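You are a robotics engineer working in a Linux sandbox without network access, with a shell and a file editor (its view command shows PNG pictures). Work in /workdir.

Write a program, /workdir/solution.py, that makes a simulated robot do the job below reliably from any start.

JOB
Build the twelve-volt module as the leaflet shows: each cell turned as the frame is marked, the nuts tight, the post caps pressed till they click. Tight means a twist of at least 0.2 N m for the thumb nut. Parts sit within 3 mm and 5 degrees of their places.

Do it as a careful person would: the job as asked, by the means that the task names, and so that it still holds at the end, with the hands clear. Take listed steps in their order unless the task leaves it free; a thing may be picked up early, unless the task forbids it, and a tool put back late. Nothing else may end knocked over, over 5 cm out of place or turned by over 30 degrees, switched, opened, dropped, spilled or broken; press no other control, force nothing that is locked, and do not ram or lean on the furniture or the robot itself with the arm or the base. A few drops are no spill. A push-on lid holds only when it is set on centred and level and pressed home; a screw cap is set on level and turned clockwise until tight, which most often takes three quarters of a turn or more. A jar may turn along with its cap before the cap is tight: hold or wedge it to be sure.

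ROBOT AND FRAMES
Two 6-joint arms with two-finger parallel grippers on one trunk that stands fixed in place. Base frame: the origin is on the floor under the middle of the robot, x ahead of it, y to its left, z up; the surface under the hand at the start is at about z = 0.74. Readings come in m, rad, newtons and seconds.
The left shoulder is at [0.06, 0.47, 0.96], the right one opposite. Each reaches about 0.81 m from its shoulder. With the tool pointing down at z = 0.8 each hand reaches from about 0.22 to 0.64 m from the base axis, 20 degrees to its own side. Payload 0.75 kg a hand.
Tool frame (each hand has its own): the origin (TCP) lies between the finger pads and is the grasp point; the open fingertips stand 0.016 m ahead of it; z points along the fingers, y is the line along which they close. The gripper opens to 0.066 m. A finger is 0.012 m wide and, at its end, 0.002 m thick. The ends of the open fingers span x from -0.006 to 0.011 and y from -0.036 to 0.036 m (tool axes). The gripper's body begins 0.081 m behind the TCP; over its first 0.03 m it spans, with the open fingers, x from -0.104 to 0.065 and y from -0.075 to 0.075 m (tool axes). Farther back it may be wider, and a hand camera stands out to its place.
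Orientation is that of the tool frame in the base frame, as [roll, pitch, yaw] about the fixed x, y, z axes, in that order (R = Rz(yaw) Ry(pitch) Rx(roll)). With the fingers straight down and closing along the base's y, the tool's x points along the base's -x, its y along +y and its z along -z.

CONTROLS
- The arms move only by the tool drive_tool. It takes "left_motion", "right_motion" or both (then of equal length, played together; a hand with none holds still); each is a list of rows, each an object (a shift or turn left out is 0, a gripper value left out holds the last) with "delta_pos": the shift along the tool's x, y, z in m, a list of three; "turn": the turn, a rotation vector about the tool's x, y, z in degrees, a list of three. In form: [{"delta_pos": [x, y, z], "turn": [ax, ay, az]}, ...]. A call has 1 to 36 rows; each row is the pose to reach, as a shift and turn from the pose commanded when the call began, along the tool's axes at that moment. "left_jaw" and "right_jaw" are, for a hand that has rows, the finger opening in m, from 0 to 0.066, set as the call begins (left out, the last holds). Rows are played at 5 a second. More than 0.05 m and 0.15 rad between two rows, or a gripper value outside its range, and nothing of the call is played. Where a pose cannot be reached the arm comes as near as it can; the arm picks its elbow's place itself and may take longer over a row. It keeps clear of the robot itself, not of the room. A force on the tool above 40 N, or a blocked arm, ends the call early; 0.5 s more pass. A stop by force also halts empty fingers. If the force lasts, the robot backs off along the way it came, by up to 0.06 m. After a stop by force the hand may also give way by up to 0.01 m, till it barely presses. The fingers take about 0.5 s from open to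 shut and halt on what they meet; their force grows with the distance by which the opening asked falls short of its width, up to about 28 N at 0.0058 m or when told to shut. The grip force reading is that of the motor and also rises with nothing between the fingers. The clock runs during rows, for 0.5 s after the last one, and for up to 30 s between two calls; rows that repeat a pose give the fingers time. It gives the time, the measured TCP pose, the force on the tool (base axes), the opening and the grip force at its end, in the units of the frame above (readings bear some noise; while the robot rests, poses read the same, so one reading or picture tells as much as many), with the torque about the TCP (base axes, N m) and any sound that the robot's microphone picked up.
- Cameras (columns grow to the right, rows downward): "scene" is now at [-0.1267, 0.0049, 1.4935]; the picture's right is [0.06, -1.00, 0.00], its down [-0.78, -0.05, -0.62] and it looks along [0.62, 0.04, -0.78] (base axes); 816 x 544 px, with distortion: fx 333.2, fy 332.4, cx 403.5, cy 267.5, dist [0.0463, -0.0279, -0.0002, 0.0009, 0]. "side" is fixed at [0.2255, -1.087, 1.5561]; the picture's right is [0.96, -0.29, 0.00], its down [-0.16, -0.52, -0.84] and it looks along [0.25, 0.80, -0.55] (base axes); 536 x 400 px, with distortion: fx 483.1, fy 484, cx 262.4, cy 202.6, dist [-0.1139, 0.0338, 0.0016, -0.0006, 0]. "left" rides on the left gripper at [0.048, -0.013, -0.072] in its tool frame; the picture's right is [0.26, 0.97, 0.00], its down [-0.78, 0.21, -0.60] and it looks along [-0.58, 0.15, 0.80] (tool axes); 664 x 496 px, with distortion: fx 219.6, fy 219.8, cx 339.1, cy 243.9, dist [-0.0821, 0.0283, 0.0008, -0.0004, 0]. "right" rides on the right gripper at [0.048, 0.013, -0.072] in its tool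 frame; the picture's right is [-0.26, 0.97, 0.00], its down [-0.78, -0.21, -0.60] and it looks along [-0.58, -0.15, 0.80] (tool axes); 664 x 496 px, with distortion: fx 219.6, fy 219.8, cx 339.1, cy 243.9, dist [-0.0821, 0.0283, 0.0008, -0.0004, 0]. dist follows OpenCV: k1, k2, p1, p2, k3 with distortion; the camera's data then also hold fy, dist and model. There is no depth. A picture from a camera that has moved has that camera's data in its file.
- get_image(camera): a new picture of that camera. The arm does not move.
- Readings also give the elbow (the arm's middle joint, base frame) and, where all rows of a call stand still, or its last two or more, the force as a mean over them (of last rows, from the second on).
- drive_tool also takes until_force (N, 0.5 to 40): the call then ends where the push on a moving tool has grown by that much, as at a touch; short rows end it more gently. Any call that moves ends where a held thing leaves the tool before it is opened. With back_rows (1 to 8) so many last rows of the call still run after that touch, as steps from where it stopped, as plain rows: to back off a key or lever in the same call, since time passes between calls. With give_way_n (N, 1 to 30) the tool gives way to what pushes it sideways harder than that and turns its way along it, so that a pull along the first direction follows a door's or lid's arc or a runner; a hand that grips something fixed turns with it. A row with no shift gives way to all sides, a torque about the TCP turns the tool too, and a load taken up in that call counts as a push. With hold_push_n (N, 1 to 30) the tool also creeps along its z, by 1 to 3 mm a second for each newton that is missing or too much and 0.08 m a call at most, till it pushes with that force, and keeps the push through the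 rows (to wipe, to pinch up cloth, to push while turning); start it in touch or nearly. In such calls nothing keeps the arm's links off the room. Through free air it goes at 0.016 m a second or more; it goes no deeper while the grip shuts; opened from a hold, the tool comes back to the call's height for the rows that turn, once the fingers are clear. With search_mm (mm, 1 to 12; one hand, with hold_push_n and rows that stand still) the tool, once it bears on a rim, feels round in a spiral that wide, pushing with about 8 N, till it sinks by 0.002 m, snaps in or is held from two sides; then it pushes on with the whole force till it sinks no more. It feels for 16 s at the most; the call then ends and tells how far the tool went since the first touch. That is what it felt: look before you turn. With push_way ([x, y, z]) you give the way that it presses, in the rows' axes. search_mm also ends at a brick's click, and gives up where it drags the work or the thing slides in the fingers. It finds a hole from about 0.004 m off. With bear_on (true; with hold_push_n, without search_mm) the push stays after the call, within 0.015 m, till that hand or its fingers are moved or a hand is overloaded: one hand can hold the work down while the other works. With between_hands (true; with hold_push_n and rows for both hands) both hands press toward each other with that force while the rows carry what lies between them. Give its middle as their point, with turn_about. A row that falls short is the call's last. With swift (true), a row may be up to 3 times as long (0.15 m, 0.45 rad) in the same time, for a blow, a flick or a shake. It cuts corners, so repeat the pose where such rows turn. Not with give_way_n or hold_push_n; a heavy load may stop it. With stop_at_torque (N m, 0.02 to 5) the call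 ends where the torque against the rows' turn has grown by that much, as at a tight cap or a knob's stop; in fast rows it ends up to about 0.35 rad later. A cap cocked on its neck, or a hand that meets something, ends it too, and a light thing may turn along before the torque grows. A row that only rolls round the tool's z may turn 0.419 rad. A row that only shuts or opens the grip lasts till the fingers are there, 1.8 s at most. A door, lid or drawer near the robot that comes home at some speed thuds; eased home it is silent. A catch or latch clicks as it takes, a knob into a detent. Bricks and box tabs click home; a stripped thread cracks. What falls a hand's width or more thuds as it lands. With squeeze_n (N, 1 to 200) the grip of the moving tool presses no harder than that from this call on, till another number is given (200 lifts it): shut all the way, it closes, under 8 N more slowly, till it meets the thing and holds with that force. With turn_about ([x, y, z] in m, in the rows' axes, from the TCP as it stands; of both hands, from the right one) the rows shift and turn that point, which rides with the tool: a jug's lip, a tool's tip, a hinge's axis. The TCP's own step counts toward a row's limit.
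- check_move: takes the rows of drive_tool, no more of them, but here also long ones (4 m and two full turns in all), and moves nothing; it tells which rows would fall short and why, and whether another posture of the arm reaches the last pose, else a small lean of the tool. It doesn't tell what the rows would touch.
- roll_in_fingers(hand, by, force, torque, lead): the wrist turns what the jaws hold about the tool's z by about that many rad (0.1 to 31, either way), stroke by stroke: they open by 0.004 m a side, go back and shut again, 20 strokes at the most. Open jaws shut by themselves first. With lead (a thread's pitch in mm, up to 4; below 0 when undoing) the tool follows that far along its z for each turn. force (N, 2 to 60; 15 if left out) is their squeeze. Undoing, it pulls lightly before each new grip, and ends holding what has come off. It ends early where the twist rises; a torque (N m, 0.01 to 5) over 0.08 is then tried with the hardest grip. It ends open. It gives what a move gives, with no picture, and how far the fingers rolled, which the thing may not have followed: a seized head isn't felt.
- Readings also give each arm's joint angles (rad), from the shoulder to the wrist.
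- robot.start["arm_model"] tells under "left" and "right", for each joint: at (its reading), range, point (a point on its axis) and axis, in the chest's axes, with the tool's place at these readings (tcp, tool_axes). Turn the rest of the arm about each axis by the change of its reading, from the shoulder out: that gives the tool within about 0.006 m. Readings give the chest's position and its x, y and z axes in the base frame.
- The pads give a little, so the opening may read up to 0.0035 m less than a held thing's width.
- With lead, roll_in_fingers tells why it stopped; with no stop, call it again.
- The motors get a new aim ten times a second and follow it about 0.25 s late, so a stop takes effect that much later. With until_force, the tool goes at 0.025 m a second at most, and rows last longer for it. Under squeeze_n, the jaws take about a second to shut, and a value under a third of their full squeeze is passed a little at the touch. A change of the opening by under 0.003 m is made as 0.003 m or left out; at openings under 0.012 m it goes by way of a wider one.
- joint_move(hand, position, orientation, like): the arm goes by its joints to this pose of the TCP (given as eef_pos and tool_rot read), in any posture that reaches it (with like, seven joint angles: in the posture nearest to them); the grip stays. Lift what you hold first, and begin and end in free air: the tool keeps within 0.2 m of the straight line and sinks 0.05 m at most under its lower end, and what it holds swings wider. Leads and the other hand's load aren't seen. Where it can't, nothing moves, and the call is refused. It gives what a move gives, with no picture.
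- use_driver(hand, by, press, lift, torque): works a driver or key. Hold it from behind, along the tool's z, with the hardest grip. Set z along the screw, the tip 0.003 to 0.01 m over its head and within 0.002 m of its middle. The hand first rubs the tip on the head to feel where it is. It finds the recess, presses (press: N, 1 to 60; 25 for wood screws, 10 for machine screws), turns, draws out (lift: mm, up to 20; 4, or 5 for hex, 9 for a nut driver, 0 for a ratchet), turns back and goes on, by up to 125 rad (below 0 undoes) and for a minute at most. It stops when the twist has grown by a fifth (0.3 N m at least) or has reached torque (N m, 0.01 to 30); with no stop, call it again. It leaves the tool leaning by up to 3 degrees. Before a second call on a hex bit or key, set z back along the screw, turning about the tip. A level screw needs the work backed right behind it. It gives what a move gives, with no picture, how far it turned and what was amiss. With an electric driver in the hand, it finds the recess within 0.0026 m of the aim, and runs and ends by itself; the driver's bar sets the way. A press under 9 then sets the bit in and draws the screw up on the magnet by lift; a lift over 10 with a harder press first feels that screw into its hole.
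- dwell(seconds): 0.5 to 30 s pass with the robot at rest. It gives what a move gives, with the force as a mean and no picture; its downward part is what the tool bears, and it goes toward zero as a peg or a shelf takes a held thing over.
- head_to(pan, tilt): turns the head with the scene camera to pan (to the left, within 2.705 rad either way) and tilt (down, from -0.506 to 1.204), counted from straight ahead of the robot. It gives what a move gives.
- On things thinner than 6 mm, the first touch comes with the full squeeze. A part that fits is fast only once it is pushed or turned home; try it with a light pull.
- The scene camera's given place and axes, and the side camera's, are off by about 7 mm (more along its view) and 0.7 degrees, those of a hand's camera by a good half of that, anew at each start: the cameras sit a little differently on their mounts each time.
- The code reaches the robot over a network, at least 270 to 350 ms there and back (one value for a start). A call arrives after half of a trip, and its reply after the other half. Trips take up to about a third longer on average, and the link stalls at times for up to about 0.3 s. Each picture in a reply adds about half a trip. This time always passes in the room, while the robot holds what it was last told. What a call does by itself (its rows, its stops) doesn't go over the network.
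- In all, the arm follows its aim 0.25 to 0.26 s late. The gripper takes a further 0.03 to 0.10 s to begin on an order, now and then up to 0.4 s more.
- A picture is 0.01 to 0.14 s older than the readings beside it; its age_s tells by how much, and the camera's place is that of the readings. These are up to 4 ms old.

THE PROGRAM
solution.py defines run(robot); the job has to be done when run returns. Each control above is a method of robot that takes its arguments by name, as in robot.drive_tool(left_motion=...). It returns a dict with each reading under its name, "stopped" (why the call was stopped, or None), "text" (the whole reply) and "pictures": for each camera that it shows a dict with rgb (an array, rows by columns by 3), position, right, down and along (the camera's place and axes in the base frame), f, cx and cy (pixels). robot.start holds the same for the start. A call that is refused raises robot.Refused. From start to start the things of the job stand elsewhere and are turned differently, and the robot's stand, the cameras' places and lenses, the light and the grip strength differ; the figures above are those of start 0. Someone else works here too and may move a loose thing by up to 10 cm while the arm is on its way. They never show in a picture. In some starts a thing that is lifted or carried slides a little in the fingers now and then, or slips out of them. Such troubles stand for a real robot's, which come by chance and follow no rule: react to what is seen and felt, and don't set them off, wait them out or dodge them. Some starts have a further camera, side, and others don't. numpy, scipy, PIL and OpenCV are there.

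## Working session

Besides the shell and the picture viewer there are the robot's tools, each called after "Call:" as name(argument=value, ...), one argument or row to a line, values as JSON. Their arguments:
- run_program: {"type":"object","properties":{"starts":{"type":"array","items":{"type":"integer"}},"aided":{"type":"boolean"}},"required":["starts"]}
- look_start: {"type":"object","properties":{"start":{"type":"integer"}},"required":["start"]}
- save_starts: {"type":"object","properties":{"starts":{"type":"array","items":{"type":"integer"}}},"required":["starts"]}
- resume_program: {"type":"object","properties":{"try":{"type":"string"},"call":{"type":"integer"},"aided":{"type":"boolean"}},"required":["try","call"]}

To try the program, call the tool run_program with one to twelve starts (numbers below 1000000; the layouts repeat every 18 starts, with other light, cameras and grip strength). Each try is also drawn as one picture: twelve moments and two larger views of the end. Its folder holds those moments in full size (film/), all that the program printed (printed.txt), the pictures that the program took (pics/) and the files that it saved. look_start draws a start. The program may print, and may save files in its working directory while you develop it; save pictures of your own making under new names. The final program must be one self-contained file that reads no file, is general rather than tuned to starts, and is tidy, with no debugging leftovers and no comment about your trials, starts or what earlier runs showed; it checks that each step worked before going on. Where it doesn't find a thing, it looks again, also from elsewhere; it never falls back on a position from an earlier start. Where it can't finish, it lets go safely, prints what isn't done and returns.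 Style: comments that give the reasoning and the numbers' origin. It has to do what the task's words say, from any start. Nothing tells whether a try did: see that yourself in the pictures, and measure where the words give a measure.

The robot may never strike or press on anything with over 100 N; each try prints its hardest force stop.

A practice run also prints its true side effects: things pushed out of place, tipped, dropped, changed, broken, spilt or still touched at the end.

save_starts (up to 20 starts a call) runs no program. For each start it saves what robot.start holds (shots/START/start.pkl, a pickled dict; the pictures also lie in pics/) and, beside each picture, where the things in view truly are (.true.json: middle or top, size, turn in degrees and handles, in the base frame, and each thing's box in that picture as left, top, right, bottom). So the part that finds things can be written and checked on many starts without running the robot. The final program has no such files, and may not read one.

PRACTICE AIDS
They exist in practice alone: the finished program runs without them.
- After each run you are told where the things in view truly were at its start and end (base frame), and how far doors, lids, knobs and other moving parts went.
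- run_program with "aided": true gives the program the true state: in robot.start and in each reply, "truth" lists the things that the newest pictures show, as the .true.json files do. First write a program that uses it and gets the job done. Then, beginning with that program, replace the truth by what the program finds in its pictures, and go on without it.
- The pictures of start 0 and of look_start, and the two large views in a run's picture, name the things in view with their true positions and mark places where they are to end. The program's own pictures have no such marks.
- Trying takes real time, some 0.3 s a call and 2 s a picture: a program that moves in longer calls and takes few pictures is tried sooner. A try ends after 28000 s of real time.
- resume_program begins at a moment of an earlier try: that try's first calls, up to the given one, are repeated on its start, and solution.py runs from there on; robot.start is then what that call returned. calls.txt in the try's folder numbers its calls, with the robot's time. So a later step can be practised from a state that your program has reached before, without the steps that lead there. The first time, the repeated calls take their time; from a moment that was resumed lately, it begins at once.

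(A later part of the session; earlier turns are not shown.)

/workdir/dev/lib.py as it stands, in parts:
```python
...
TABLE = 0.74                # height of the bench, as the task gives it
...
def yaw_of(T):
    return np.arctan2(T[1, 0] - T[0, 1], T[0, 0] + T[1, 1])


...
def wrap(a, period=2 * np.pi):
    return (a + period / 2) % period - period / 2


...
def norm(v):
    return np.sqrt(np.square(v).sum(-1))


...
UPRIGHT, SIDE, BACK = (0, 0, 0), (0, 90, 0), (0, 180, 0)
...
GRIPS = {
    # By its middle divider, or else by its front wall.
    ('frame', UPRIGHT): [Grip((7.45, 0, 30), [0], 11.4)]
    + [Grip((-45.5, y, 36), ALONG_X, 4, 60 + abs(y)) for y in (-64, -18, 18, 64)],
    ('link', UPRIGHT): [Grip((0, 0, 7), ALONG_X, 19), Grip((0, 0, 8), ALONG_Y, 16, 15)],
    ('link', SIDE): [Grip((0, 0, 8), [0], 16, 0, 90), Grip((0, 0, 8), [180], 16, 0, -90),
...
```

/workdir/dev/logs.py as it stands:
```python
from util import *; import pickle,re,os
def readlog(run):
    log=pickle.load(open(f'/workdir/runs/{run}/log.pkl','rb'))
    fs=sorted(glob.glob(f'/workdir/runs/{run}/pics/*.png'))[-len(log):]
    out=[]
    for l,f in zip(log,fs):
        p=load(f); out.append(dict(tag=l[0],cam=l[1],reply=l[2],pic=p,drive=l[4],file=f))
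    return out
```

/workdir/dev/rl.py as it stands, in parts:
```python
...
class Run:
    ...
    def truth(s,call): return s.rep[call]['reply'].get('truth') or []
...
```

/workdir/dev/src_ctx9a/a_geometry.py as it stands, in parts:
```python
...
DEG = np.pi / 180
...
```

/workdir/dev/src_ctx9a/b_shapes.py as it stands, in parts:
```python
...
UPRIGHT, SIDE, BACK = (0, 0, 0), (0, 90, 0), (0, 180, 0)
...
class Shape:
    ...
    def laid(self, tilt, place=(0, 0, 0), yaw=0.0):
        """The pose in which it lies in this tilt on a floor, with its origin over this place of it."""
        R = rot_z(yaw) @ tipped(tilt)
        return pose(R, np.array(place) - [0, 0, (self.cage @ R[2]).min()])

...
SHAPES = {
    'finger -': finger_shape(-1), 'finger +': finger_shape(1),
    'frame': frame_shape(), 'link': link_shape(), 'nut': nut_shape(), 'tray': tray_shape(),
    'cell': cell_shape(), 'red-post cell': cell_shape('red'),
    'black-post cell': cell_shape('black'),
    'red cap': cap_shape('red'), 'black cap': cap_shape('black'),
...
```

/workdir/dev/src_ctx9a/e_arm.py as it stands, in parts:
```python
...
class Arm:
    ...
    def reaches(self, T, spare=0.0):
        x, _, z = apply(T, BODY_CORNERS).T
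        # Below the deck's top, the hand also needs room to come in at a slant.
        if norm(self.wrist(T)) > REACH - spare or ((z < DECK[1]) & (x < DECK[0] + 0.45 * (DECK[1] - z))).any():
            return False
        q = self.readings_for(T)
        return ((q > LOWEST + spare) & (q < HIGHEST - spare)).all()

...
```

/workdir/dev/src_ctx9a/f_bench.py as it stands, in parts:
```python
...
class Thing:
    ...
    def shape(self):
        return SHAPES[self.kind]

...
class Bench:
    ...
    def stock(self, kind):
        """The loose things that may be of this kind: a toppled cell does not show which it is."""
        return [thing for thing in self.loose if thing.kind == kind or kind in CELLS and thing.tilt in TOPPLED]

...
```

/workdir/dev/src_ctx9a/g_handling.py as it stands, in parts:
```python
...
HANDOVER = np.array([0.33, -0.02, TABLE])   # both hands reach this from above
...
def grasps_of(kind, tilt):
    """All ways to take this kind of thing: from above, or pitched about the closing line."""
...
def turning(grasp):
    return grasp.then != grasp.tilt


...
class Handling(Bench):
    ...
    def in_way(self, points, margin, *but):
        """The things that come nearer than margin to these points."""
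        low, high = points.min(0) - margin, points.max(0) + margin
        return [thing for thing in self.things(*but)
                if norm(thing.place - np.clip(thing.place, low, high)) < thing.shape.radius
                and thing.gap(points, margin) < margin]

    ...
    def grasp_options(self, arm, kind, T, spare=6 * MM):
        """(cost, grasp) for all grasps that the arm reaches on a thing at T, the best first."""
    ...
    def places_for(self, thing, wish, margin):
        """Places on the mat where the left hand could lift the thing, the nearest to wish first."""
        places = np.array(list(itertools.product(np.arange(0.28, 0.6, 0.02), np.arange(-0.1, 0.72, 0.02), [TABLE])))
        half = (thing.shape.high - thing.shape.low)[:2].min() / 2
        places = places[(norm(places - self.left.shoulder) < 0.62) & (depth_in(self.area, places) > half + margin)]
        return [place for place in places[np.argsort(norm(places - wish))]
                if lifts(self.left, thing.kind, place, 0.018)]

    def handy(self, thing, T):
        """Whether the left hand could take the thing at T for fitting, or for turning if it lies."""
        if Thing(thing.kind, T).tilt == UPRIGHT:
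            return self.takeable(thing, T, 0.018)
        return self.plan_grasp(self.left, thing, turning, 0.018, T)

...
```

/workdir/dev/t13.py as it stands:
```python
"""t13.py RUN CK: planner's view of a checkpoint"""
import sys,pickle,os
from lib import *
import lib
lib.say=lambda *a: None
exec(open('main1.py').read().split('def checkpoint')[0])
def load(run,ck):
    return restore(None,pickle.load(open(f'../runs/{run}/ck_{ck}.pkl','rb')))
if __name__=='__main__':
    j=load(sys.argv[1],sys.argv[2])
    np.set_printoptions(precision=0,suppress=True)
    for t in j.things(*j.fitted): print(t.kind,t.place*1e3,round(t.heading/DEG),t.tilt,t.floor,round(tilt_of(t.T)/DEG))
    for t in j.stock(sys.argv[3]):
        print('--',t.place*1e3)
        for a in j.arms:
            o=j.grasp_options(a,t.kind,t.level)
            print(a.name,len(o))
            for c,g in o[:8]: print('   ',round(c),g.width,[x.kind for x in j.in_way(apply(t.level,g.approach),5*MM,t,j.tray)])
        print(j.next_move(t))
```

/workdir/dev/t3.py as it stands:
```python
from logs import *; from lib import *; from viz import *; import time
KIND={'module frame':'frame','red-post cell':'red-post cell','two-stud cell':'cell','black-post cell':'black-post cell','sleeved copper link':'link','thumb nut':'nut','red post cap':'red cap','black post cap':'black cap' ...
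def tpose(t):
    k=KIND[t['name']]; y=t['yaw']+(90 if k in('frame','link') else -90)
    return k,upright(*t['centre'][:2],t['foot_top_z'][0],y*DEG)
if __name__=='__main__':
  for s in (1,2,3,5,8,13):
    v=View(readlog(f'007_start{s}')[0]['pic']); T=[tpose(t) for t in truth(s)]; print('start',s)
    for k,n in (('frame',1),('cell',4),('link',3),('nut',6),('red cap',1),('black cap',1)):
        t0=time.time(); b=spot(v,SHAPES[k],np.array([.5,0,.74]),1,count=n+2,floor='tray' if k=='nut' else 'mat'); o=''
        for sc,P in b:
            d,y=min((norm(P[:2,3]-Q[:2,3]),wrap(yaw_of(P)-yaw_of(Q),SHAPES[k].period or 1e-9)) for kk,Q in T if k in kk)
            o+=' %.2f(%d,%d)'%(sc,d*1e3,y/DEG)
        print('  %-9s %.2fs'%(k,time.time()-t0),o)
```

```bash
cd /workdir; sed -n 1,215p src/b_shapes.py
```

```text
# ------------------------------------------------------------------ the parts' shapes and colours

# RGB of a level face and of an upright face under the bench's light. The fits use only the
# direction of the step between two of them, so brightness and colour cast may differ.
COLOURS = {
    'mat': ((92, 158, 126), (70, 124, 98)),
    'blue': ((60, 125, 200), (36, 80, 135)),
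    'lid': ((178, 177, 177), (130, 130, 132)),
    'red': ((205, 72, 60), (100, 38, 36)),
    'black': ((66, 66, 68), (32, 34, 35)),
    'pad': ((180, 178, 178), (100, 96, 96)),
    'steel': ((135, 137, 138), (110, 112, 116)),
    'brass': ((135, 110, 55), (100, 68, 30)),
    'plate': ((154, 154, 157), (56, 62, 62)),
    'cream': ((232, 230, 226), (134, 132, 117)),
    'yellow': ((216, 188, 80), (180, 156, 66)),
    'label': ((238, 239, 238), (160, 166, 178)),
    'copper': ((175, 112, 70), (100, 68, 36)),
    'sleeve': ((236, 152, 86), (125, 66, 28)),
    'knob': ((120, 121, 126), (68, 68, 70)),
    'bore': ((22, 22, 22), (22, 22, 22)),
    'tray': ((232, 230, 228), (180, 178, 176)),
    'finger': ((42, 44, 44), (42, 44, 44)),
}
MATERIAL = {name: k for k, name in enumerate(COLOURS)}


def opponent(rgb):
    """Brightness, red - green and blue - yellow."""
    mix = np.float32([[1 / 3, .8, -.4], [1 / 3, -.8, -.4], [1 / 3, 0, .8]])
    return np.asarray(rgb, np.float32) @ mix


PALETTE = opponent(list(COLOURS.values()))

# The tilts in which a part can come to rest. A fallen cell may also lie propped on something.
UPRIGHT, SIDE, BACK = (0, 0, 0), (0, 90, 0), (0, 180, 0)
TOPPLED = tuple((side * angle, 0, 0) for angle in (90, 70, 50, 30) for side in (1, -1))


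def edge_points(corners, spacing):
    """Points along the edges and the faces' diagonals of the convex body with these corners."""
    pairs = {pair for face in ConvexHull(corners).simplices for pair in itertools.combinations(sorted(face), 2)}
    return np.concatenate([np.linspace(corners[a], corners[b], int(norm(corners[a] - corners[b]) / spacing) + 2)
                           for a, b in sorted(pairs)])


class Shape:
    """A part as tapered boxes and cones along its own z, with points on its visible edges.

    Sizes are given in mm. The origin is the middle of the face that the part stands on.
    """

    def __init__(self, spacing, key=None, period=2 * np.pi, falls=(), core=None):
        """key: a material and a point of it by which the part is spotted; period: of its yaw;
        falls: the tilts in which it may lie instead; core: the key that shows in all of those."""
        self.spacing, self.key, self.period, self.falls, self.core = spacing * MM, key, period, falls, core
        self.boxes, self.cones, self.flanks = [], [], []
        self.points, self.tangents = np.zeros((0, 3)), np.zeros((0, 3))
        self.usual = None       # how many of the points count for an upright part, if not all
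        self.low, self.high = np.full(3, np.inf), np.full(3, -np.inf)
        self.blocks = np.zeros((0, 2, 3))

    def line(self, a, b):
        n = int(max(1, round(norm(b - a) / self.spacing)))
        self.points = np.r_[self.points, a + np.outer((np.arange(n) + .5) / n, b - a)]
        self.tangents = np.r_[self.tangents, np.tile((b - a) / norm(b - a), (n, 1))]

    def circle(self, centre, r):
        n = int(max(10, 2 * np.pi * r / self.spacing))
        a = np.arange(n) * 2 * np.pi / n
        self.points = np.r_[self.points, centre + r * np.c_[np.cos(a), np.sin(a), 0 * a]]
        self.tangents = np.r_[self.tangents, np.c_[-np.sin(a), np.cos(a), 0 * a]]

    def begin_underside(self):
        """The edges that are added from here on count only for a part that is tipped."""
        self.usual = len(self.points)

    def grow(self, low, high):
        self.blocks = np.r_[self.blocks, [[low, high]]]
        self.low, self.high = np.minimum(self.low, low), np.maximum(self.high, high)

    def box(self, material, centre, half, z, taper=0.0, edges='t', holes=()):
        """taper: how much the half sizes shrink to the top; edges: top, bottom, upright."""
        c, h, z, taper = (np.array(v, float) * MM for v in (centre, half, z, taper))
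        slope = taper / (z[1] - z[0])
        normals = np.array([[1, 0, slope], [-1, 0, slope], [0, 1, slope], [0, -1, slope],
                            [0, 0, 1], [0, 0, -1]], float)
        offsets = np.r_[np.array([c[0], -c[0], c[1], -c[1]]) + np.repeat(h, 2) + slope * z[0],
                        z[1], -z[0]]
        holes = np.reshape(holes, (-1, 3)) * MM
        self.boxes.append((normals, offsets, MATERIAL[material], holes))
        signs = np.array([[1, 1], [-1, 1], [-1, -1], [1, -1]])
        foot = np.c_[c + signs * h, np.full(4, z[0])]
        top = np.c_[c + signs * (h - taper), np.full(4, z[1])]
        for k in range(4):
            for kind, a, b in (('t', top[k - 1], top[k]), ('b', foot[k - 1], foot[k]),
                               ('u', foot[k], top[k])):
                if kind in edges:
                    self.line(a, b)
        for x, y, r in holes:
            self.circle(np.array([x, y, z[1]]), r)
        self.grow(np.r_[c - h, z[0]], np.r_[c + h, z[1]])

    def hull(self, material, corners):
        faces = ConvexHull(corners).equations
        self.boxes.append((faces[:, :3], -faces[:, 3], MATERIAL[material], ()))
        self.grow(corners.min(0), corners.max(0))

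    def cone(self, material, centre, radii, z, edges='tu'):
        """edges: top, bottom, upright flanks, and the far half of the top alone."""
        c, r, z = (np.array(v, float) * MM for v in (centre, np.resize(radii, 2), z))
        self.cones.append((c, r, z, MATERIAL[material]))
        for kind, k in (('b', 0), ('t', 1)):
            if kind in edges:
                self.circle(np.r_[c, z[k]], r[k])
        if 'u' in edges:
            self.flanks.append((c, r[0], z, 'f' in edges))
        self.grow(np.r_[c - r.max(), z[0]], np.r_[c + r.max(), z[1]])

    def gap(self, points, enough):
        """The least distance from these points to the part (below 0 inside), up to enough."""
        points = points[((points > self.low - enough) & (points < self.high + enough)).all(1)]
        out = np.maximum(self.blocks[:, 0] - points[:, None], points[:, None] - self.blocks[:, 1])
        return (norm(np.maximum(out, 0)) + np.minimum(out.max(2), 0)).min(initial=enough)

    def laid(self, tilt, place=(0, 0, 0), yaw=0.0):
        """The pose in which it lies in this tilt on a floor, with its origin over this place of it."""
        R = rot_z(yaw) @ tipped(tilt)
        return pose(R, np.array(place) - [0, 0, (self.cage @ R[2]).min()])

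    def outline(self, eye, up):
        """Edge points and their directions, with the cylinders' flanks as seen from eye."""
        some = slice(self.usual if up[2] > 0.7 else None)
        points, tangents = [self.points[some]], [self.tangents[some]]
        for c, r, z, far_rim in self.flanks:
            away = eye[:2] - c
            if far_rim:
                a = np.arctan2(away[1], away[0]) + np.linspace(90, 270, int(np.pi * r / self.spacing)) * DEG
                points.append(np.c_[c + r * np.c_[np.cos(a), np.sin(a)], np.full(len(a), z[1])])
                tangents.append(np.c_[-np.sin(a), np.cos(a), 0 * a])
            if norm(away) > 1.2 * r:
                n = int(max(2, (z[1] - z[0]) / self.spacing))
                heights = z[0] + (np.arange(n) + .5) / n * (z[1] - z[0])
                for side in (-1, 1):
                    a = np.arctan2(away[1], away[0]) + side * np.arccos(r / norm(away))
                    xy = c + r * np.array([np.cos(a), np.sin(a)])
                    points.append(np.c_[np.tile(xy, (n, 1)), heights])
                    tangents.append(np.tile([0., 0., 1.], (n, 1)))
        return np.concatenate(points), np.concatenate(tangents)

    def cast(self, eye, rays, up):
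        """For each unit ray from eye: distance to the part, material, and the normal's part along up."""
        reach = np.full(len(rays), np.inf)
        material, level = np.zeros(len(rays), int), np.ones(len(rays))
        middle = (self.low + self.high) / 2 - eye
        along = rays @ middle
        near = np.flatnonzero(middle @ middle - along * np.abs(along)
                              < norm(self.high - self.low) ** 2 / 4)
        d = rays[near].T + 1e-12

        def enter(t, hit, what, upward):
            hit = hit & (t > 0) & (t < reach[near])
            k = near[hit]
            reach[k], material[k], level[k] = t[hit], what, upward[hit]

        for normals, offsets, what, holes in self.boxes:
            rate = normals @ d
            t = (offsets - normals @ eye)[:, None] / rate
            t_in = np.where(rate < 0, t, -np.inf)
            face, first = t_in.argmax(0), t_in.max(0)
            hit = first < np.where(rate > 0, t, np.inf).min(0)
            for x, y, r in holes:
                hit &= np.hypot(eye[0] + first * d[0] - x, eye[1] + first * d[1] - y) > r
            enter(first, hit, what, (normals @ up / norm(normals))[face])
        for c, r, z, what in self.cones:
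            o, slope = eye[:2] - c, (r[1] - r[0]) / (z[1] - z[0])
            r_eye = r[0] + slope * (eye[2] - z[0])
            a = d[0] ** 2 + d[1] ** 2 - (slope * d[2]) ** 2
            b = o @ d[:2] - r_eye * slope * d[2]
            disc = b * b - a * (o @ o - r_eye ** 2)
            t = (-b - np.sqrt(np.maximum(disc, 0))) / a
            height = eye[2] + t * d[2]
            outward = up[:2] @ (o[:, None] + t * d[:2]) / r.mean()
            enter(t, (disc > 0) & (height > z[0]) & (height < z[1]), what,
                  (outward - slope * up[2]) / np.hypot(1, slope))
            for k in (0, 1):
                t = (z[k] - eye[2]) / d[2]
                enter(t, np.hypot(o[0] + t * d[0], o[1] + t * d[1]) < r[k], what,
                      np.full(len(t), (2 * k - 1) * up[2]))
        return reach, material, level

    def crown(self):
        """The part with its upper edges alone. From the hand, a held cell's sides are seen so
        nearly edge on that their lower edges would be matched with whatever lies beyond."""
        crown, upper = copy.copy(self), self.points[:, 2] > min(70 * MM, self.high[2] - 30 * MM)
        crown.points, crown.tangents = self.points[upper], self.tangents[upper]
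        return crown

    def radius(self):
        return norm(self.cage).max()

    def cage(self):
        """Points 8 mm apart on the edges of the box round the part."""
        return edge_points(np.array(list(itertools.product(*zip(self.low, self.high)))), 8 * MM)

    @functools.lru_cache(maxsize=None)
    def patches(self, azimuth, elevation):
        """(points, weight, material) well inside each colour seen from there; None: round it."""
        axes = rot_z(azimuth * DEG) @ rot_y((90 - elevation) * DEG)
        middle, half = (self.low + self.high) / 2, norm(self.high - self.low) / 2 + 8 * MM
        ticks = np.arange(-half, half, self.spacing / 2)
```

```bash
cd /workdir/dev; cat > /tmp/q.py <<'E'
from t13 import *
import collections
for kind in ('link','nut','red cap'):
  for tilt in (UPRIGHT,)+SHAPES[kind].falls:
    G=grasps_of(kind,tilt)
    print(kind,tilt,collections.Counter((round(g.width*1e3,1),turning(g)) for g in G))
    if kind=='link': print([(g.cost,g.width) for g in G if turning(g)])
E
PYTHONPATH=$PYTHONPATH:. python3 /tmp/q.py
```

```text
link (0, 0, 0) Counter({(19.0, False): 28, (16.0, False): 28})
[]
link (0, 90, 0) Counter({(13.2, False): 28, (16.0, True): 2})
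[(80, 0.016), (50, 0.016)]
link (0, 180, 0) Counter({(19.0, False): 28, (18.0, True): 2})
[(80, 0.018000000000000002), (80, 0.018000000000000002)]
nut (0, 0, 0) Counter({(24.0, False): 308})
nut (0, 90, 0) Counter({(24.0, False): 28, (24.0, True): 2})
nut (0, 180, 0) Counter({(24.0, False): 308, (24.0, True): 24})
red cap (0, 0, 0) Counter({(22.0, False): 336})
red cap (0, 90, 0) Counter({(22.0, False): 28, (22.0, True): 2})
red cap (0, 180, 0) Counter({(22.0, False): 336, (22.0, True): 24})
```

```bash
cd /workdir; sed -n 215,366p src/b_shapes.py
```

```text
        ticks = np.arange(-half, half, self.spacing / 2)
        grid = middle + ticks[:, None, None] * axes[:, 0] + ticks[:, None] * axes[:, 1]
        eye = middle + 2 * axes[:, 2]
        rays = ((grid - eye) / norm(grid - eye)[..., None]).reshape(-1, 3)
        reach, material, _ = self.cast(eye, rays, axes[:, 2])
        labels = np.where(np.isfinite(reach), material, -1).reshape(grid.shape[:2])
        gap, nearest = ndimage.distance_transform_edt(labels < 0, return_indices=True)
        points = eye + rays * reach.reshape(labels.shape)[tuple(nearest)].reshape(-1, 1)
        regions = {what: ndimage.binary_erosion(labels == what) for what in set(material)}
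        regions[None] = np.abs(gap * self.spacing / 2 - 5 * MM) <= self.spacing / 3
        groups = []
        for what, region in regions.items():
            k = np.flatnonzero(region)
            if len(k) >= 6:
                some = k[np.random.default_rng(0).permutation(len(k))[:int(8 + len(k) ** .5)]]
                groups.append((points[some], len(k) ** 0.3, what))
        return groups


# The sizes below are the parts' own, in mm, by triangulation from close views.
PITCH = 46 * MM             # from slot to slot, and between a link's holes
SLOT_X = 7.45 * MM          # the slots' middle lies this far behind the plate's
FLOOR = 8 * MM              # the plate's thickness
WALL_TOP = 45 * MM
STUD_X = 32 * MM            # from a cell's middle to either terminal
LID_TOP, PAD_TOP, STUD_TOP, POST_TOP = 80.6 * MM, 85.8 * MM, 99.5 * MM, 107 * MM


def frame_shape():
    """x runs along the slots, away from the marked strip; y to the left, towards slot 1."""
    s = Shape(spacing=6, key=('yellow', (-61.6, 0, 8)))
    s.box('plate', (0, 0), (72.5, 114.5), (0, 8))
    s.box('yellow', (-61.3, 0), (9.45, 90), (8, 8.1))
    for k, y in enumerate((69, 23, -23, -69)):
        s.box('black' if k % 2 else 'red', (-61.05, y), (1.85, 7.5), (8.1, 8.2))
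        if k % 2 == 0:
            s.box('red', (-61.05, y), (7.5, 1.85), (8.1, 8.2))
        s.box('plate', (7.45, y), (50.6, 17.3), (8, 8.1))
    for side in (-1, 1):
        s.box('cream', (7.45 + 52.1 * side, 0), (1.5, 89.5), (8, 41), edges='')
        s.box('cream', (7.45 + 53.75 * side, 0), (1.8, 91.9), (41, 43.45))
        s.box('cream', (7.45, 87.8 * side), (50.6, 1.5), (8, 41), edges='')
        s.box('cream', (7.45, 89.6 * side), (51.9, 2.3), (41, 43.45))
    for y in (-46, 0, 46):
        s.box('cream', (7.45, y), (50.6, 5.7), (8, 41), edges='')
        s.box('cream', (7.45, y), (50.6, 4.45), (41, 43.55))
    return s


def cell_shape(post=None):
    """x runs from the black terminal to the red one; post names the end that has a post."""
    s = Shape(spacing=4, key=('red', (20, 0, 81.8)), falls=TOPPLED, core=('blue', (0, 0, 22)))
    # A block of 100 x 34 x 80.5 with all edges chamfered.
    ring = np.array([(50, 14.4), (47.3, 17.1), (-47.3, 17.1), (-50, 14.4)])
    ring = np.r_[ring, -ring]
    s.hull('blue', MM * np.array([(*p, z) for p in ring for z in (2.7, 77.8)]
                                 + list(itertools.product((-47.3, 47.3), (-14.4, 14.4), (0, 80.5)))))
    for p, q in zip(ring, np.roll(ring, 1, 0)):
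        s.line(MM * np.r_[p, 2.7], MM * np.r_[p, 77.8])
        for z in (2.7, 77.8):
            s.line(MM * np.r_[p, z], MM * np.r_[q, z])
    s.box('label', (0, 0), (35, 17.15), (43.6, 70.2), edges='')
    s.box('lid', (0, 0), (48, 15), (80.5, 80.7), edges='')
    for colour, x in (('red', 32), ('black', -32)):
        s.box(colour, (x, 0), (15.5, 14.6), (80.7, 82))
        s.box('pad', (x, 0), (9, 9), (82, 85.8))
        if colour == post:
            s.cone('brass', (x, 0), 7, (85.8, 105), edges='u')
            s.cone('brass', (x, 0), (7, 5), (105, 106.9), edges='')
            s.cone(colour, (x, 0), 5, (106.9, 107), edges='t')
        else:
            s.cone('steel', (x, 0), 2.75, (85.8, 99.2), edges='uf')
    s.begin_underside()
    s.box('label', (0, 0), (35, 17.15), (43.6, 70.2), edges='tbu')
    s.box('blue', (0, 0), (47.3, 14.4), (0, 1), edges='b')
    return s


def link_shape():
    """y runs from hole to hole."""
    s = Shape(spacing=2.5, key=('sleeve', (0, 0, 14)), period=np.pi, falls=(SIDE, BACK), core=('sleeve', (-8, 0, 12)))
    for side in (-1, 1):
        s.box('copper', (0, 20.5 * side), (9, 12.5), (0, 1.5), holes=[(0, 23 * side, 3.75)])
        s.box('sleeve', (0, 6.3 * side), (9.6, 1.7), (0.2, 11), edges='')
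    s.box('sleeve', (0, 0), (9.6, 8), (11, 13.2))
    s.begin_underside()
    for side in (-1, 1):
        s.box('copper', (0, 18.8 * side), (9, 14.2), (0, 0.1), edges='b', holes=[(0, 23 * side, 3.75)])
        s.box('sleeve', (0, 6.3 * side), (9.6, 1.7), (0.2, 11), edges='u')
    return s


def nut_shape():
    s = Shape(spacing=2, key=('knob', (-7, 0, 18)), period=0, falls=(SIDE, BACK), core=('knob', (-10, 0, 10)))
    s.cone('brass', (0, 0), 7, (0, 6.8), edges='')
    # The shading on its rounded rim changes with the light; only the outline is to be trusted.
    s.cone('knob', (0, 0), 12.15, (6.8, 17.2), edges='buf')
    s.cone('knob', (0, 0), (11, 9.5), (17.2, 18), edges='')
    s.cone('bore', (0, 0), 3.05, (18, 18.05), edges='t')
    s.begin_underside()
    s.circle(np.zeros(3), 7 * MM)
    s.cone('bore', (0, 0), 3.05, (-0.01, 0), edges='b')
    return s


def tray_shape():
    s = Shape(spacing=8, key=('tray', (0, 0, 4)), period=np.pi)
    s.box('tray', (0, 0), (63.5, 85.5), (0, 4), edges='')
    for side in (-1, 1):
        s.box('tray', (62 * side, 0), (1.5, 85.5), (4, 10))
        s.box('tray', (0, 84 * side), (63.5, 1.5), (4, 10))
    return s


def cap_shape(colour):
    s = Shape(spacing=2, key=(colour, (0, 0, 26)), period=0, falls=(SIDE, BACK), core=(colour, (-9, 0, 4)))
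    s.cone(colour, (0, 0), 11, (0, 22.8), edges='bu')
    s.cone(colour, (0, 0), (11, 9.2), (22.8, 26), edges='tb')
    s.begin_underside()
    s.cone('bore', (0, 0), 7.5, (-0.01, 0), edges='b')
    return s


# The finger on the tool's +y side with the jaws shut, as three convex pieces: the wedge, the
# round lobe under the camera and the root. Fitted to its outline in the hand cameras' pictures.
FINGER = [MM * np.array(corners, float) for corners in (
    [(8.35, 0, 16), (-1.45, 0, 16.8), (8.35, 2.1, 16), (-1.45, 2.1, 16.8), (21.35, 6.8, -50),
     (21.35, 31.1, -50), (-26.25, 6.9, -50), (-18.25, 31.1, -50), (-25.15, 7.4, -57.4),
     (-1.15, 7.4, -57.4)],
    [(16.75 + 10.3 * np.cos(a), y, -49 + 10.3 * np.sin(a))
     for a in np.arange(12) * 30 * DEG for y in (7.5, 26.6)],
    list(itertools.product((-19.25, 18.55), (7.8, 27.2), (-57.5, -85))))]


def finger_shape(side):
    s, wedge = Shape(spacing=1.5), FINGER[0] * [1, side, 1]
    s.hull('finger', wedge)
    # Only the front half of the long edges, which the lobe never hides.
    for a, b, share in ((0, 1, 1), (2, 3, 1), (1, 6, .7), (2, 5, .55), (0, 4, .55)):
        s.line(wedge[a], wedge[a] + share * (wedge[b] - wedge[a]))
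    return s


SHAPES = {
    'finger -': finger_shape(-1), 'finger +': finger_shape(1),
    'frame': frame_shape(), 'link': link_shape(), 'nut': nut_shape(), 'tray': tray_shape(),
    'cell': cell_shape(), 'red-post cell': cell_shape('red'),
    'black-post cell': cell_shape('black'),
    'red cap': cap_shape('red'), 'black cap': cap_shape('black'),
}
```

```bash
cd /workdir/dev; cat > /tmp/q.py <<'E'
from t13 import *
np.set_printoptions(precision=3,suppress=True)
j=load('034_start9',324)
t=j.stock('link')[0]
for g in grasps_of('link',SIDE):
    if turning(g): print(g.cost,g.local, g.then)
n=0
for place in j.places_for(t,HANDOVER,0.018)[:60]:
    if j.in_way(place[None],0.04,t): continue
    r=[]
    for yaw in range(0,360,15):
        T=t.shape.laid(SIDE,place,yaw*DEG)
        r.append((bool(j.grasp_options(j.left,'link',T,0.018) and [g for c,g in j.grasp_options(j.left,'link',T,0.018) if turning(g)]), bool(j.handy(t,T)), any(j.right.reaches(T@g.local,0.012) for c,g in j.grasp_options(j.right,'link',t.level)[:3])))
    r=np.array(r); print(place[:2], *(''.join('x' if v else '.' for v in c) for c in r.T)); n+=1
    if n>14: break
E
PYTHONPATH=$PYTHONPATH:. python3 /tmp/q.py
```

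```text
80 [[-0.643  0.     0.766 -0.009]
 [ 0.     1.     0.     0.   ]
 [-0.766  0.    -0.643  0.021]
 [ 0.     0.     0.     1.   ]] (np.float64(0.0), np.float64(0.0), np.float64(0.0))
50 [[ 0.766 -0.     0.643 -0.01 ]
 [-0.    -1.     0.    -0.   ]
 [ 0.643 -0.    -0.766  0.018]
 [ 0.     0.     0.     1.   ]] (np.float64(-7.016709298534876e-15), np.float64(0.0), np.float64(-7.016709298534874e-15))
[0.38 0.  ] ...xxxx.....x........... ........................ xxxxxxxxxxxxxxxxxxxxxxxx
```

```bash
cd /workdir/dev; cat > /tmp/q.py <<'E'
from t13 import *
import lib
j=load('034_start15',245); a=j.right
def maxr(kind,yaw,tilt=UPRIGHT):
    best=0
    for r in np.arange(.6,.8,.005):
        T=SHAPES[kind].laid(tilt,a.shoulder*[1,1,0]+[r*np.cos(.2),r*np.sin(.2),TABLE],.2+yaw*DEG)
        if any(a.reaches(T@g.local,.006) for g in grasps_of(kind,tilt)): best=r
    return int(best*1e3)
base=list(GRIPS['link',UPRIGHT])
for sk in (0,12,15,20,25):
    GRIPS['link',UPRIGHT]=base+[g._replace(spin=s,cost=100) for g in base for s in (sk,-sk)]; grasps_of.cache_clear()
    print(sk,len(grasps_of('link',UPRIGHT)),[maxr('link',y) for y in range(0,91,10)])
print('cell',[maxr('cell',y) for y in range(0,91,10)])
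print('nut',[maxr('nut',y) for y in range(0,15,5)],[maxr('red cap',y) for y in range(0,15,5)])
print('side',[maxr('link',y,SIDE) for y in range(0,181,15)])
print('back',[maxr('link',y,BACK) for y in range(0,181,15)])
from t3 import truth,tpose
for s in range(18):
    print(s,[(k[:4],int(norm((T[:3,3]-a.shoulder)[:2])*1e3),int(wrap(yaw_of(T)-np.arctan2(*(T[:3,3]-a.shoulder)[1::-1]),np.pi)/DEG)) for k,T in map(tpose,truth(s)) if k=='link' or 'cap' in k])
E
PYTHONPATH=$PYTHONPATH:. python3 /tmp/q.py
```

```text
0 168 [725, 725, 720, 705, 685, 685, 705, 720, 720, 725]
12 168 [730, 725, 725, 725, 710, 710, 720, 725, 725, 725]
15 168 [725, 725, 725, 725, 715, 715, 725, 725, 725, 725]
20 168 [725, 725, 725, 725, 720, 720, 720, 725, 720, 725]
25 168 [725, 725, 725, 725, 725, 725, 725, 725, 725, 725]
cell [775, 780, 775, 755, 725, 695, 660, 625, 600, 0]
nut [725, 725, 725] [725, 725, 725]
side [0, 600, 630, 665, 700, 725, 725, 725, 710, 680, 710, 735, 0]
back [0, 605, 645, 685, 715, 735, 725, 735, 715, 685, 645, 605, 0]
0 [('link', 620, -40), ('link', 570, 5), ('link', 392, 3), ('red ', 679, -57), ('blac', 613, -73)]
1 [('link', 601, -16), ('link', 595, -22), ('link', 369, -6), ('red ', 637, -51), ('blac', 549, -65)]
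2 [('link', 679, 13), ('link', 407, -11), ('link', 564, 20), ('red ', 539, -24), ('blac', 461, -37)]
3 [('link', 680, 5), ('link', 617, -14), ('link', 563, 3), ('red ', 659, -60), ('blac', 593, -51)]
4 [('link', 591, -38), ('link', 681, -25), ('link', 391, -32), ('red ', 654, -54), ('blac', 623, -71)]
5 [('link', 649, -11), ('link', 614, -23), ('link', 445, -2), ('red ', 612, -41), ('blac', 711, -35)]
6 [('link', 645, -43), ('link', 383, -5), ('link', 477, -23), ('red ', 624, -44), ('blac', 559, -23)]
7 [('link', 635, 23), ('link', 417, -27), ('link', 582, -7), ('red ', 620, -77), ('blac', 567, -51)]
8 [('link', 616, -2), ('link', 556, 21), ('link', 421, 14), ('red ', 481, -47), ('blac', 536, -64)]
9 [('link', 678, -21), ('link', 632, 7), ('link', 572, -17), ('red ', 579, -15), ('blac', 636, -26)]
10 [('link', 659, -13), ('link', 662, 15), ('link', 388, -26), ('red ', 446, -47), ('blac', 500, -81)]
11 [('link', 578, 7), ('link', 412, 0), ('link', 399, -11), ('red ', 502, -67), ('blac', 555, -84)]
12 [('link', 655, -47), ('link', 411, -23), ('link', 358, -42), ('red ', 581, -57), ('blac', 601, -68)]
13 [('link', 640, 7), ('link', 577, -3), ('link', 431, 9), ('red ', 561, -63), ('blac', 715, -73)]
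14 [('link', 715, 12), ('link', 624, -11), ('link', 577, 6), ('red ', 667, -46), ('blac', 568, -65)]
15 [('link', 684, -41), ('link', 609, -29), ('link', 493, -8), ('red ', 698, -30), ('blac', 587, -45)]
16 [('link', 632, -3), ('link', 623, -25), ('link', 416, -30), ('red ', 698, -61), ('blac', 585, -52)]
17 [('link', 708, 8), ('link', 411, -40), ('link', 518, 19), ('red ', 570, -60), ('blac', 509, -27)]
```

```bash
cd /workdir/dev; cat ev.py; grep -h -i "moved\|someone" ../runs/03*/*.txt | grep -v "SETBACK\|^ *[0-9]* *[0-9.]* *say" | head; ls ../runs/034_start5; grep -l "stands elsewhere" ../runs/*/say.txt | wc -l; grep "stands elsewhere" ../runs/*/say.txt | cut -c1-140
```

```text
"""ev.py RUNPREFIX : notable events per start"""
import sys,glob,re
for d in sorted(glob.glob(f'/workdir/runs/{sys.argv[1]}*'),key=lambda d:(d.split('_start')[0],int(d.split('start')[-1]))):
    L=open(d+'/say.txt').read().split('\n'); out=[]; ctx=''
    for l in L:
        m=re.match(r'\[ *(\d+) +[\d.]+\] +(.*)',l)
        if not m: continue
        c,t=m.groups()
        if t.startswith(('take','carry','draw ','drag')): ctx=re.sub(r' *[\[\d].*','',t)
        if t.startswith('STOPPED') and 'torque grew' not in t and 'it sank' not in t: out.append(f'{c} {ctx}: '+re.sub(r'STOPPED drive_tool stopped in |\(the readings.*|; the commanded.*','',t))
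        elif t.startswith('SETBACK'): out.append(f'{c} {ctx}: {t[8:110]}')
        elif t.startswith('searched'): out.append(f'{c} {ctx[5:]} {t[:13]}')
        elif t.startswith('TEXT') and 'heard' in t and 'snap' not in t: out.append(f'{c} {ctx}: '+re.search(r'heard: [^|]*',t).group(0))
        elif t.startswith('NOTE'): out.append(f'{c} {t[5:120]}')
    print(d.split('/')[-1],'|',' | '.join(out),'|',open(d+'/printed.txt').read().strip().split('\n')[-1][:80] if len(sys.argv)>2 else '')
calls.txt
ck_101.pkl
ck_108.pkl
ck_129.pkl
ck_136.pkl
ck_156.pkl
ck_163.pkl
ck_187.pkl
ck_193.pkl
ck_217.pkl
ck_223.pkl
ck_250.pkl
ck_256.pkl
ck_280.pkl
ck_342.pkl
ck_364.pkl
ck_424.pkl
ck_446.pkl
ck_503.pkl
ck_528.pkl
ck_593.pkl
ck_618.pkl
ck_680.pkl
ck_707.pkl
ck_770.pkl
ck_781.pkl
ck_794.pkl
ck_805.pkl
ck_818.pkl
ck_82.pkl
ck_89.pkl
film
film.png
log.pkl
pics
printed.txt
say.txt
solution.py
13
../runs/011_start1/say.txt:[ 66  140.4] MOVED the red-post cell stands elsewhere
../runs/011_start5/say.txt:[101  193.2] MOVED the cell stands elsewhere
../runs/011_start5/say.txt:[103  196.3] MOVED the cell stands elsewhere
../runs/015_start0/say.txt:[154  309.2] MOVED the black-post cell stands elsewhere
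../runs/015_start0/say.txt:[156  312.5] MOVED the black-post cell stands elsewhere
../runs/023_start11/say.txt:[ 67  136.7] SETBACK Moved('the black cap stands elsewhere')
../runs/023_start3/say.txt:[ 56  117.4] SETBACK Moved('the frame stands elsewhere')
../runs/023_start3/say.txt:[ 82  171.9] SETBACK Moved('the red-post cell stands elsewhere')
../runs/023_start3/say.txt:[ 84  176.1] SETBACK Moved('the red-post cell stands elsewhere')
../runs/023_start3/say.txt:[ 86  179.7] SETBACK Moved('the red-post cell stands elsewhere')
../runs/023_start5/say.txt:[ 35   71.5] SETBACK Moved('the black cap stands elsewhere')
../runs/023_start8/say.txt:[428  816.4] SETBACK Moved('the nut stands elsewhere')
../runs/025_start1/say.txt:[ 72  153.0] SETBACK Moved('the frame stands elsewhere')
../runs/025_start19/say.txt:[ 72  146.9] SETBACK Moved('the frame stands elsewhere')
../runs/025_start28/say.txt:[ 40   83.0] SETBACK Moved('the red cap stands elsewhere')
../runs/034_start17/say.txt:[294  583.6] SETBACK Moved('the link stands elsewhere')
../runs/034_start40/say.txt:[610 1257.3] SETBACK Moved('the nut stands elsewhere')
../runs/034_start9/say.txt:[ 54  125.0] SETBACK Moved('the black cap stands elsewhere')
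```

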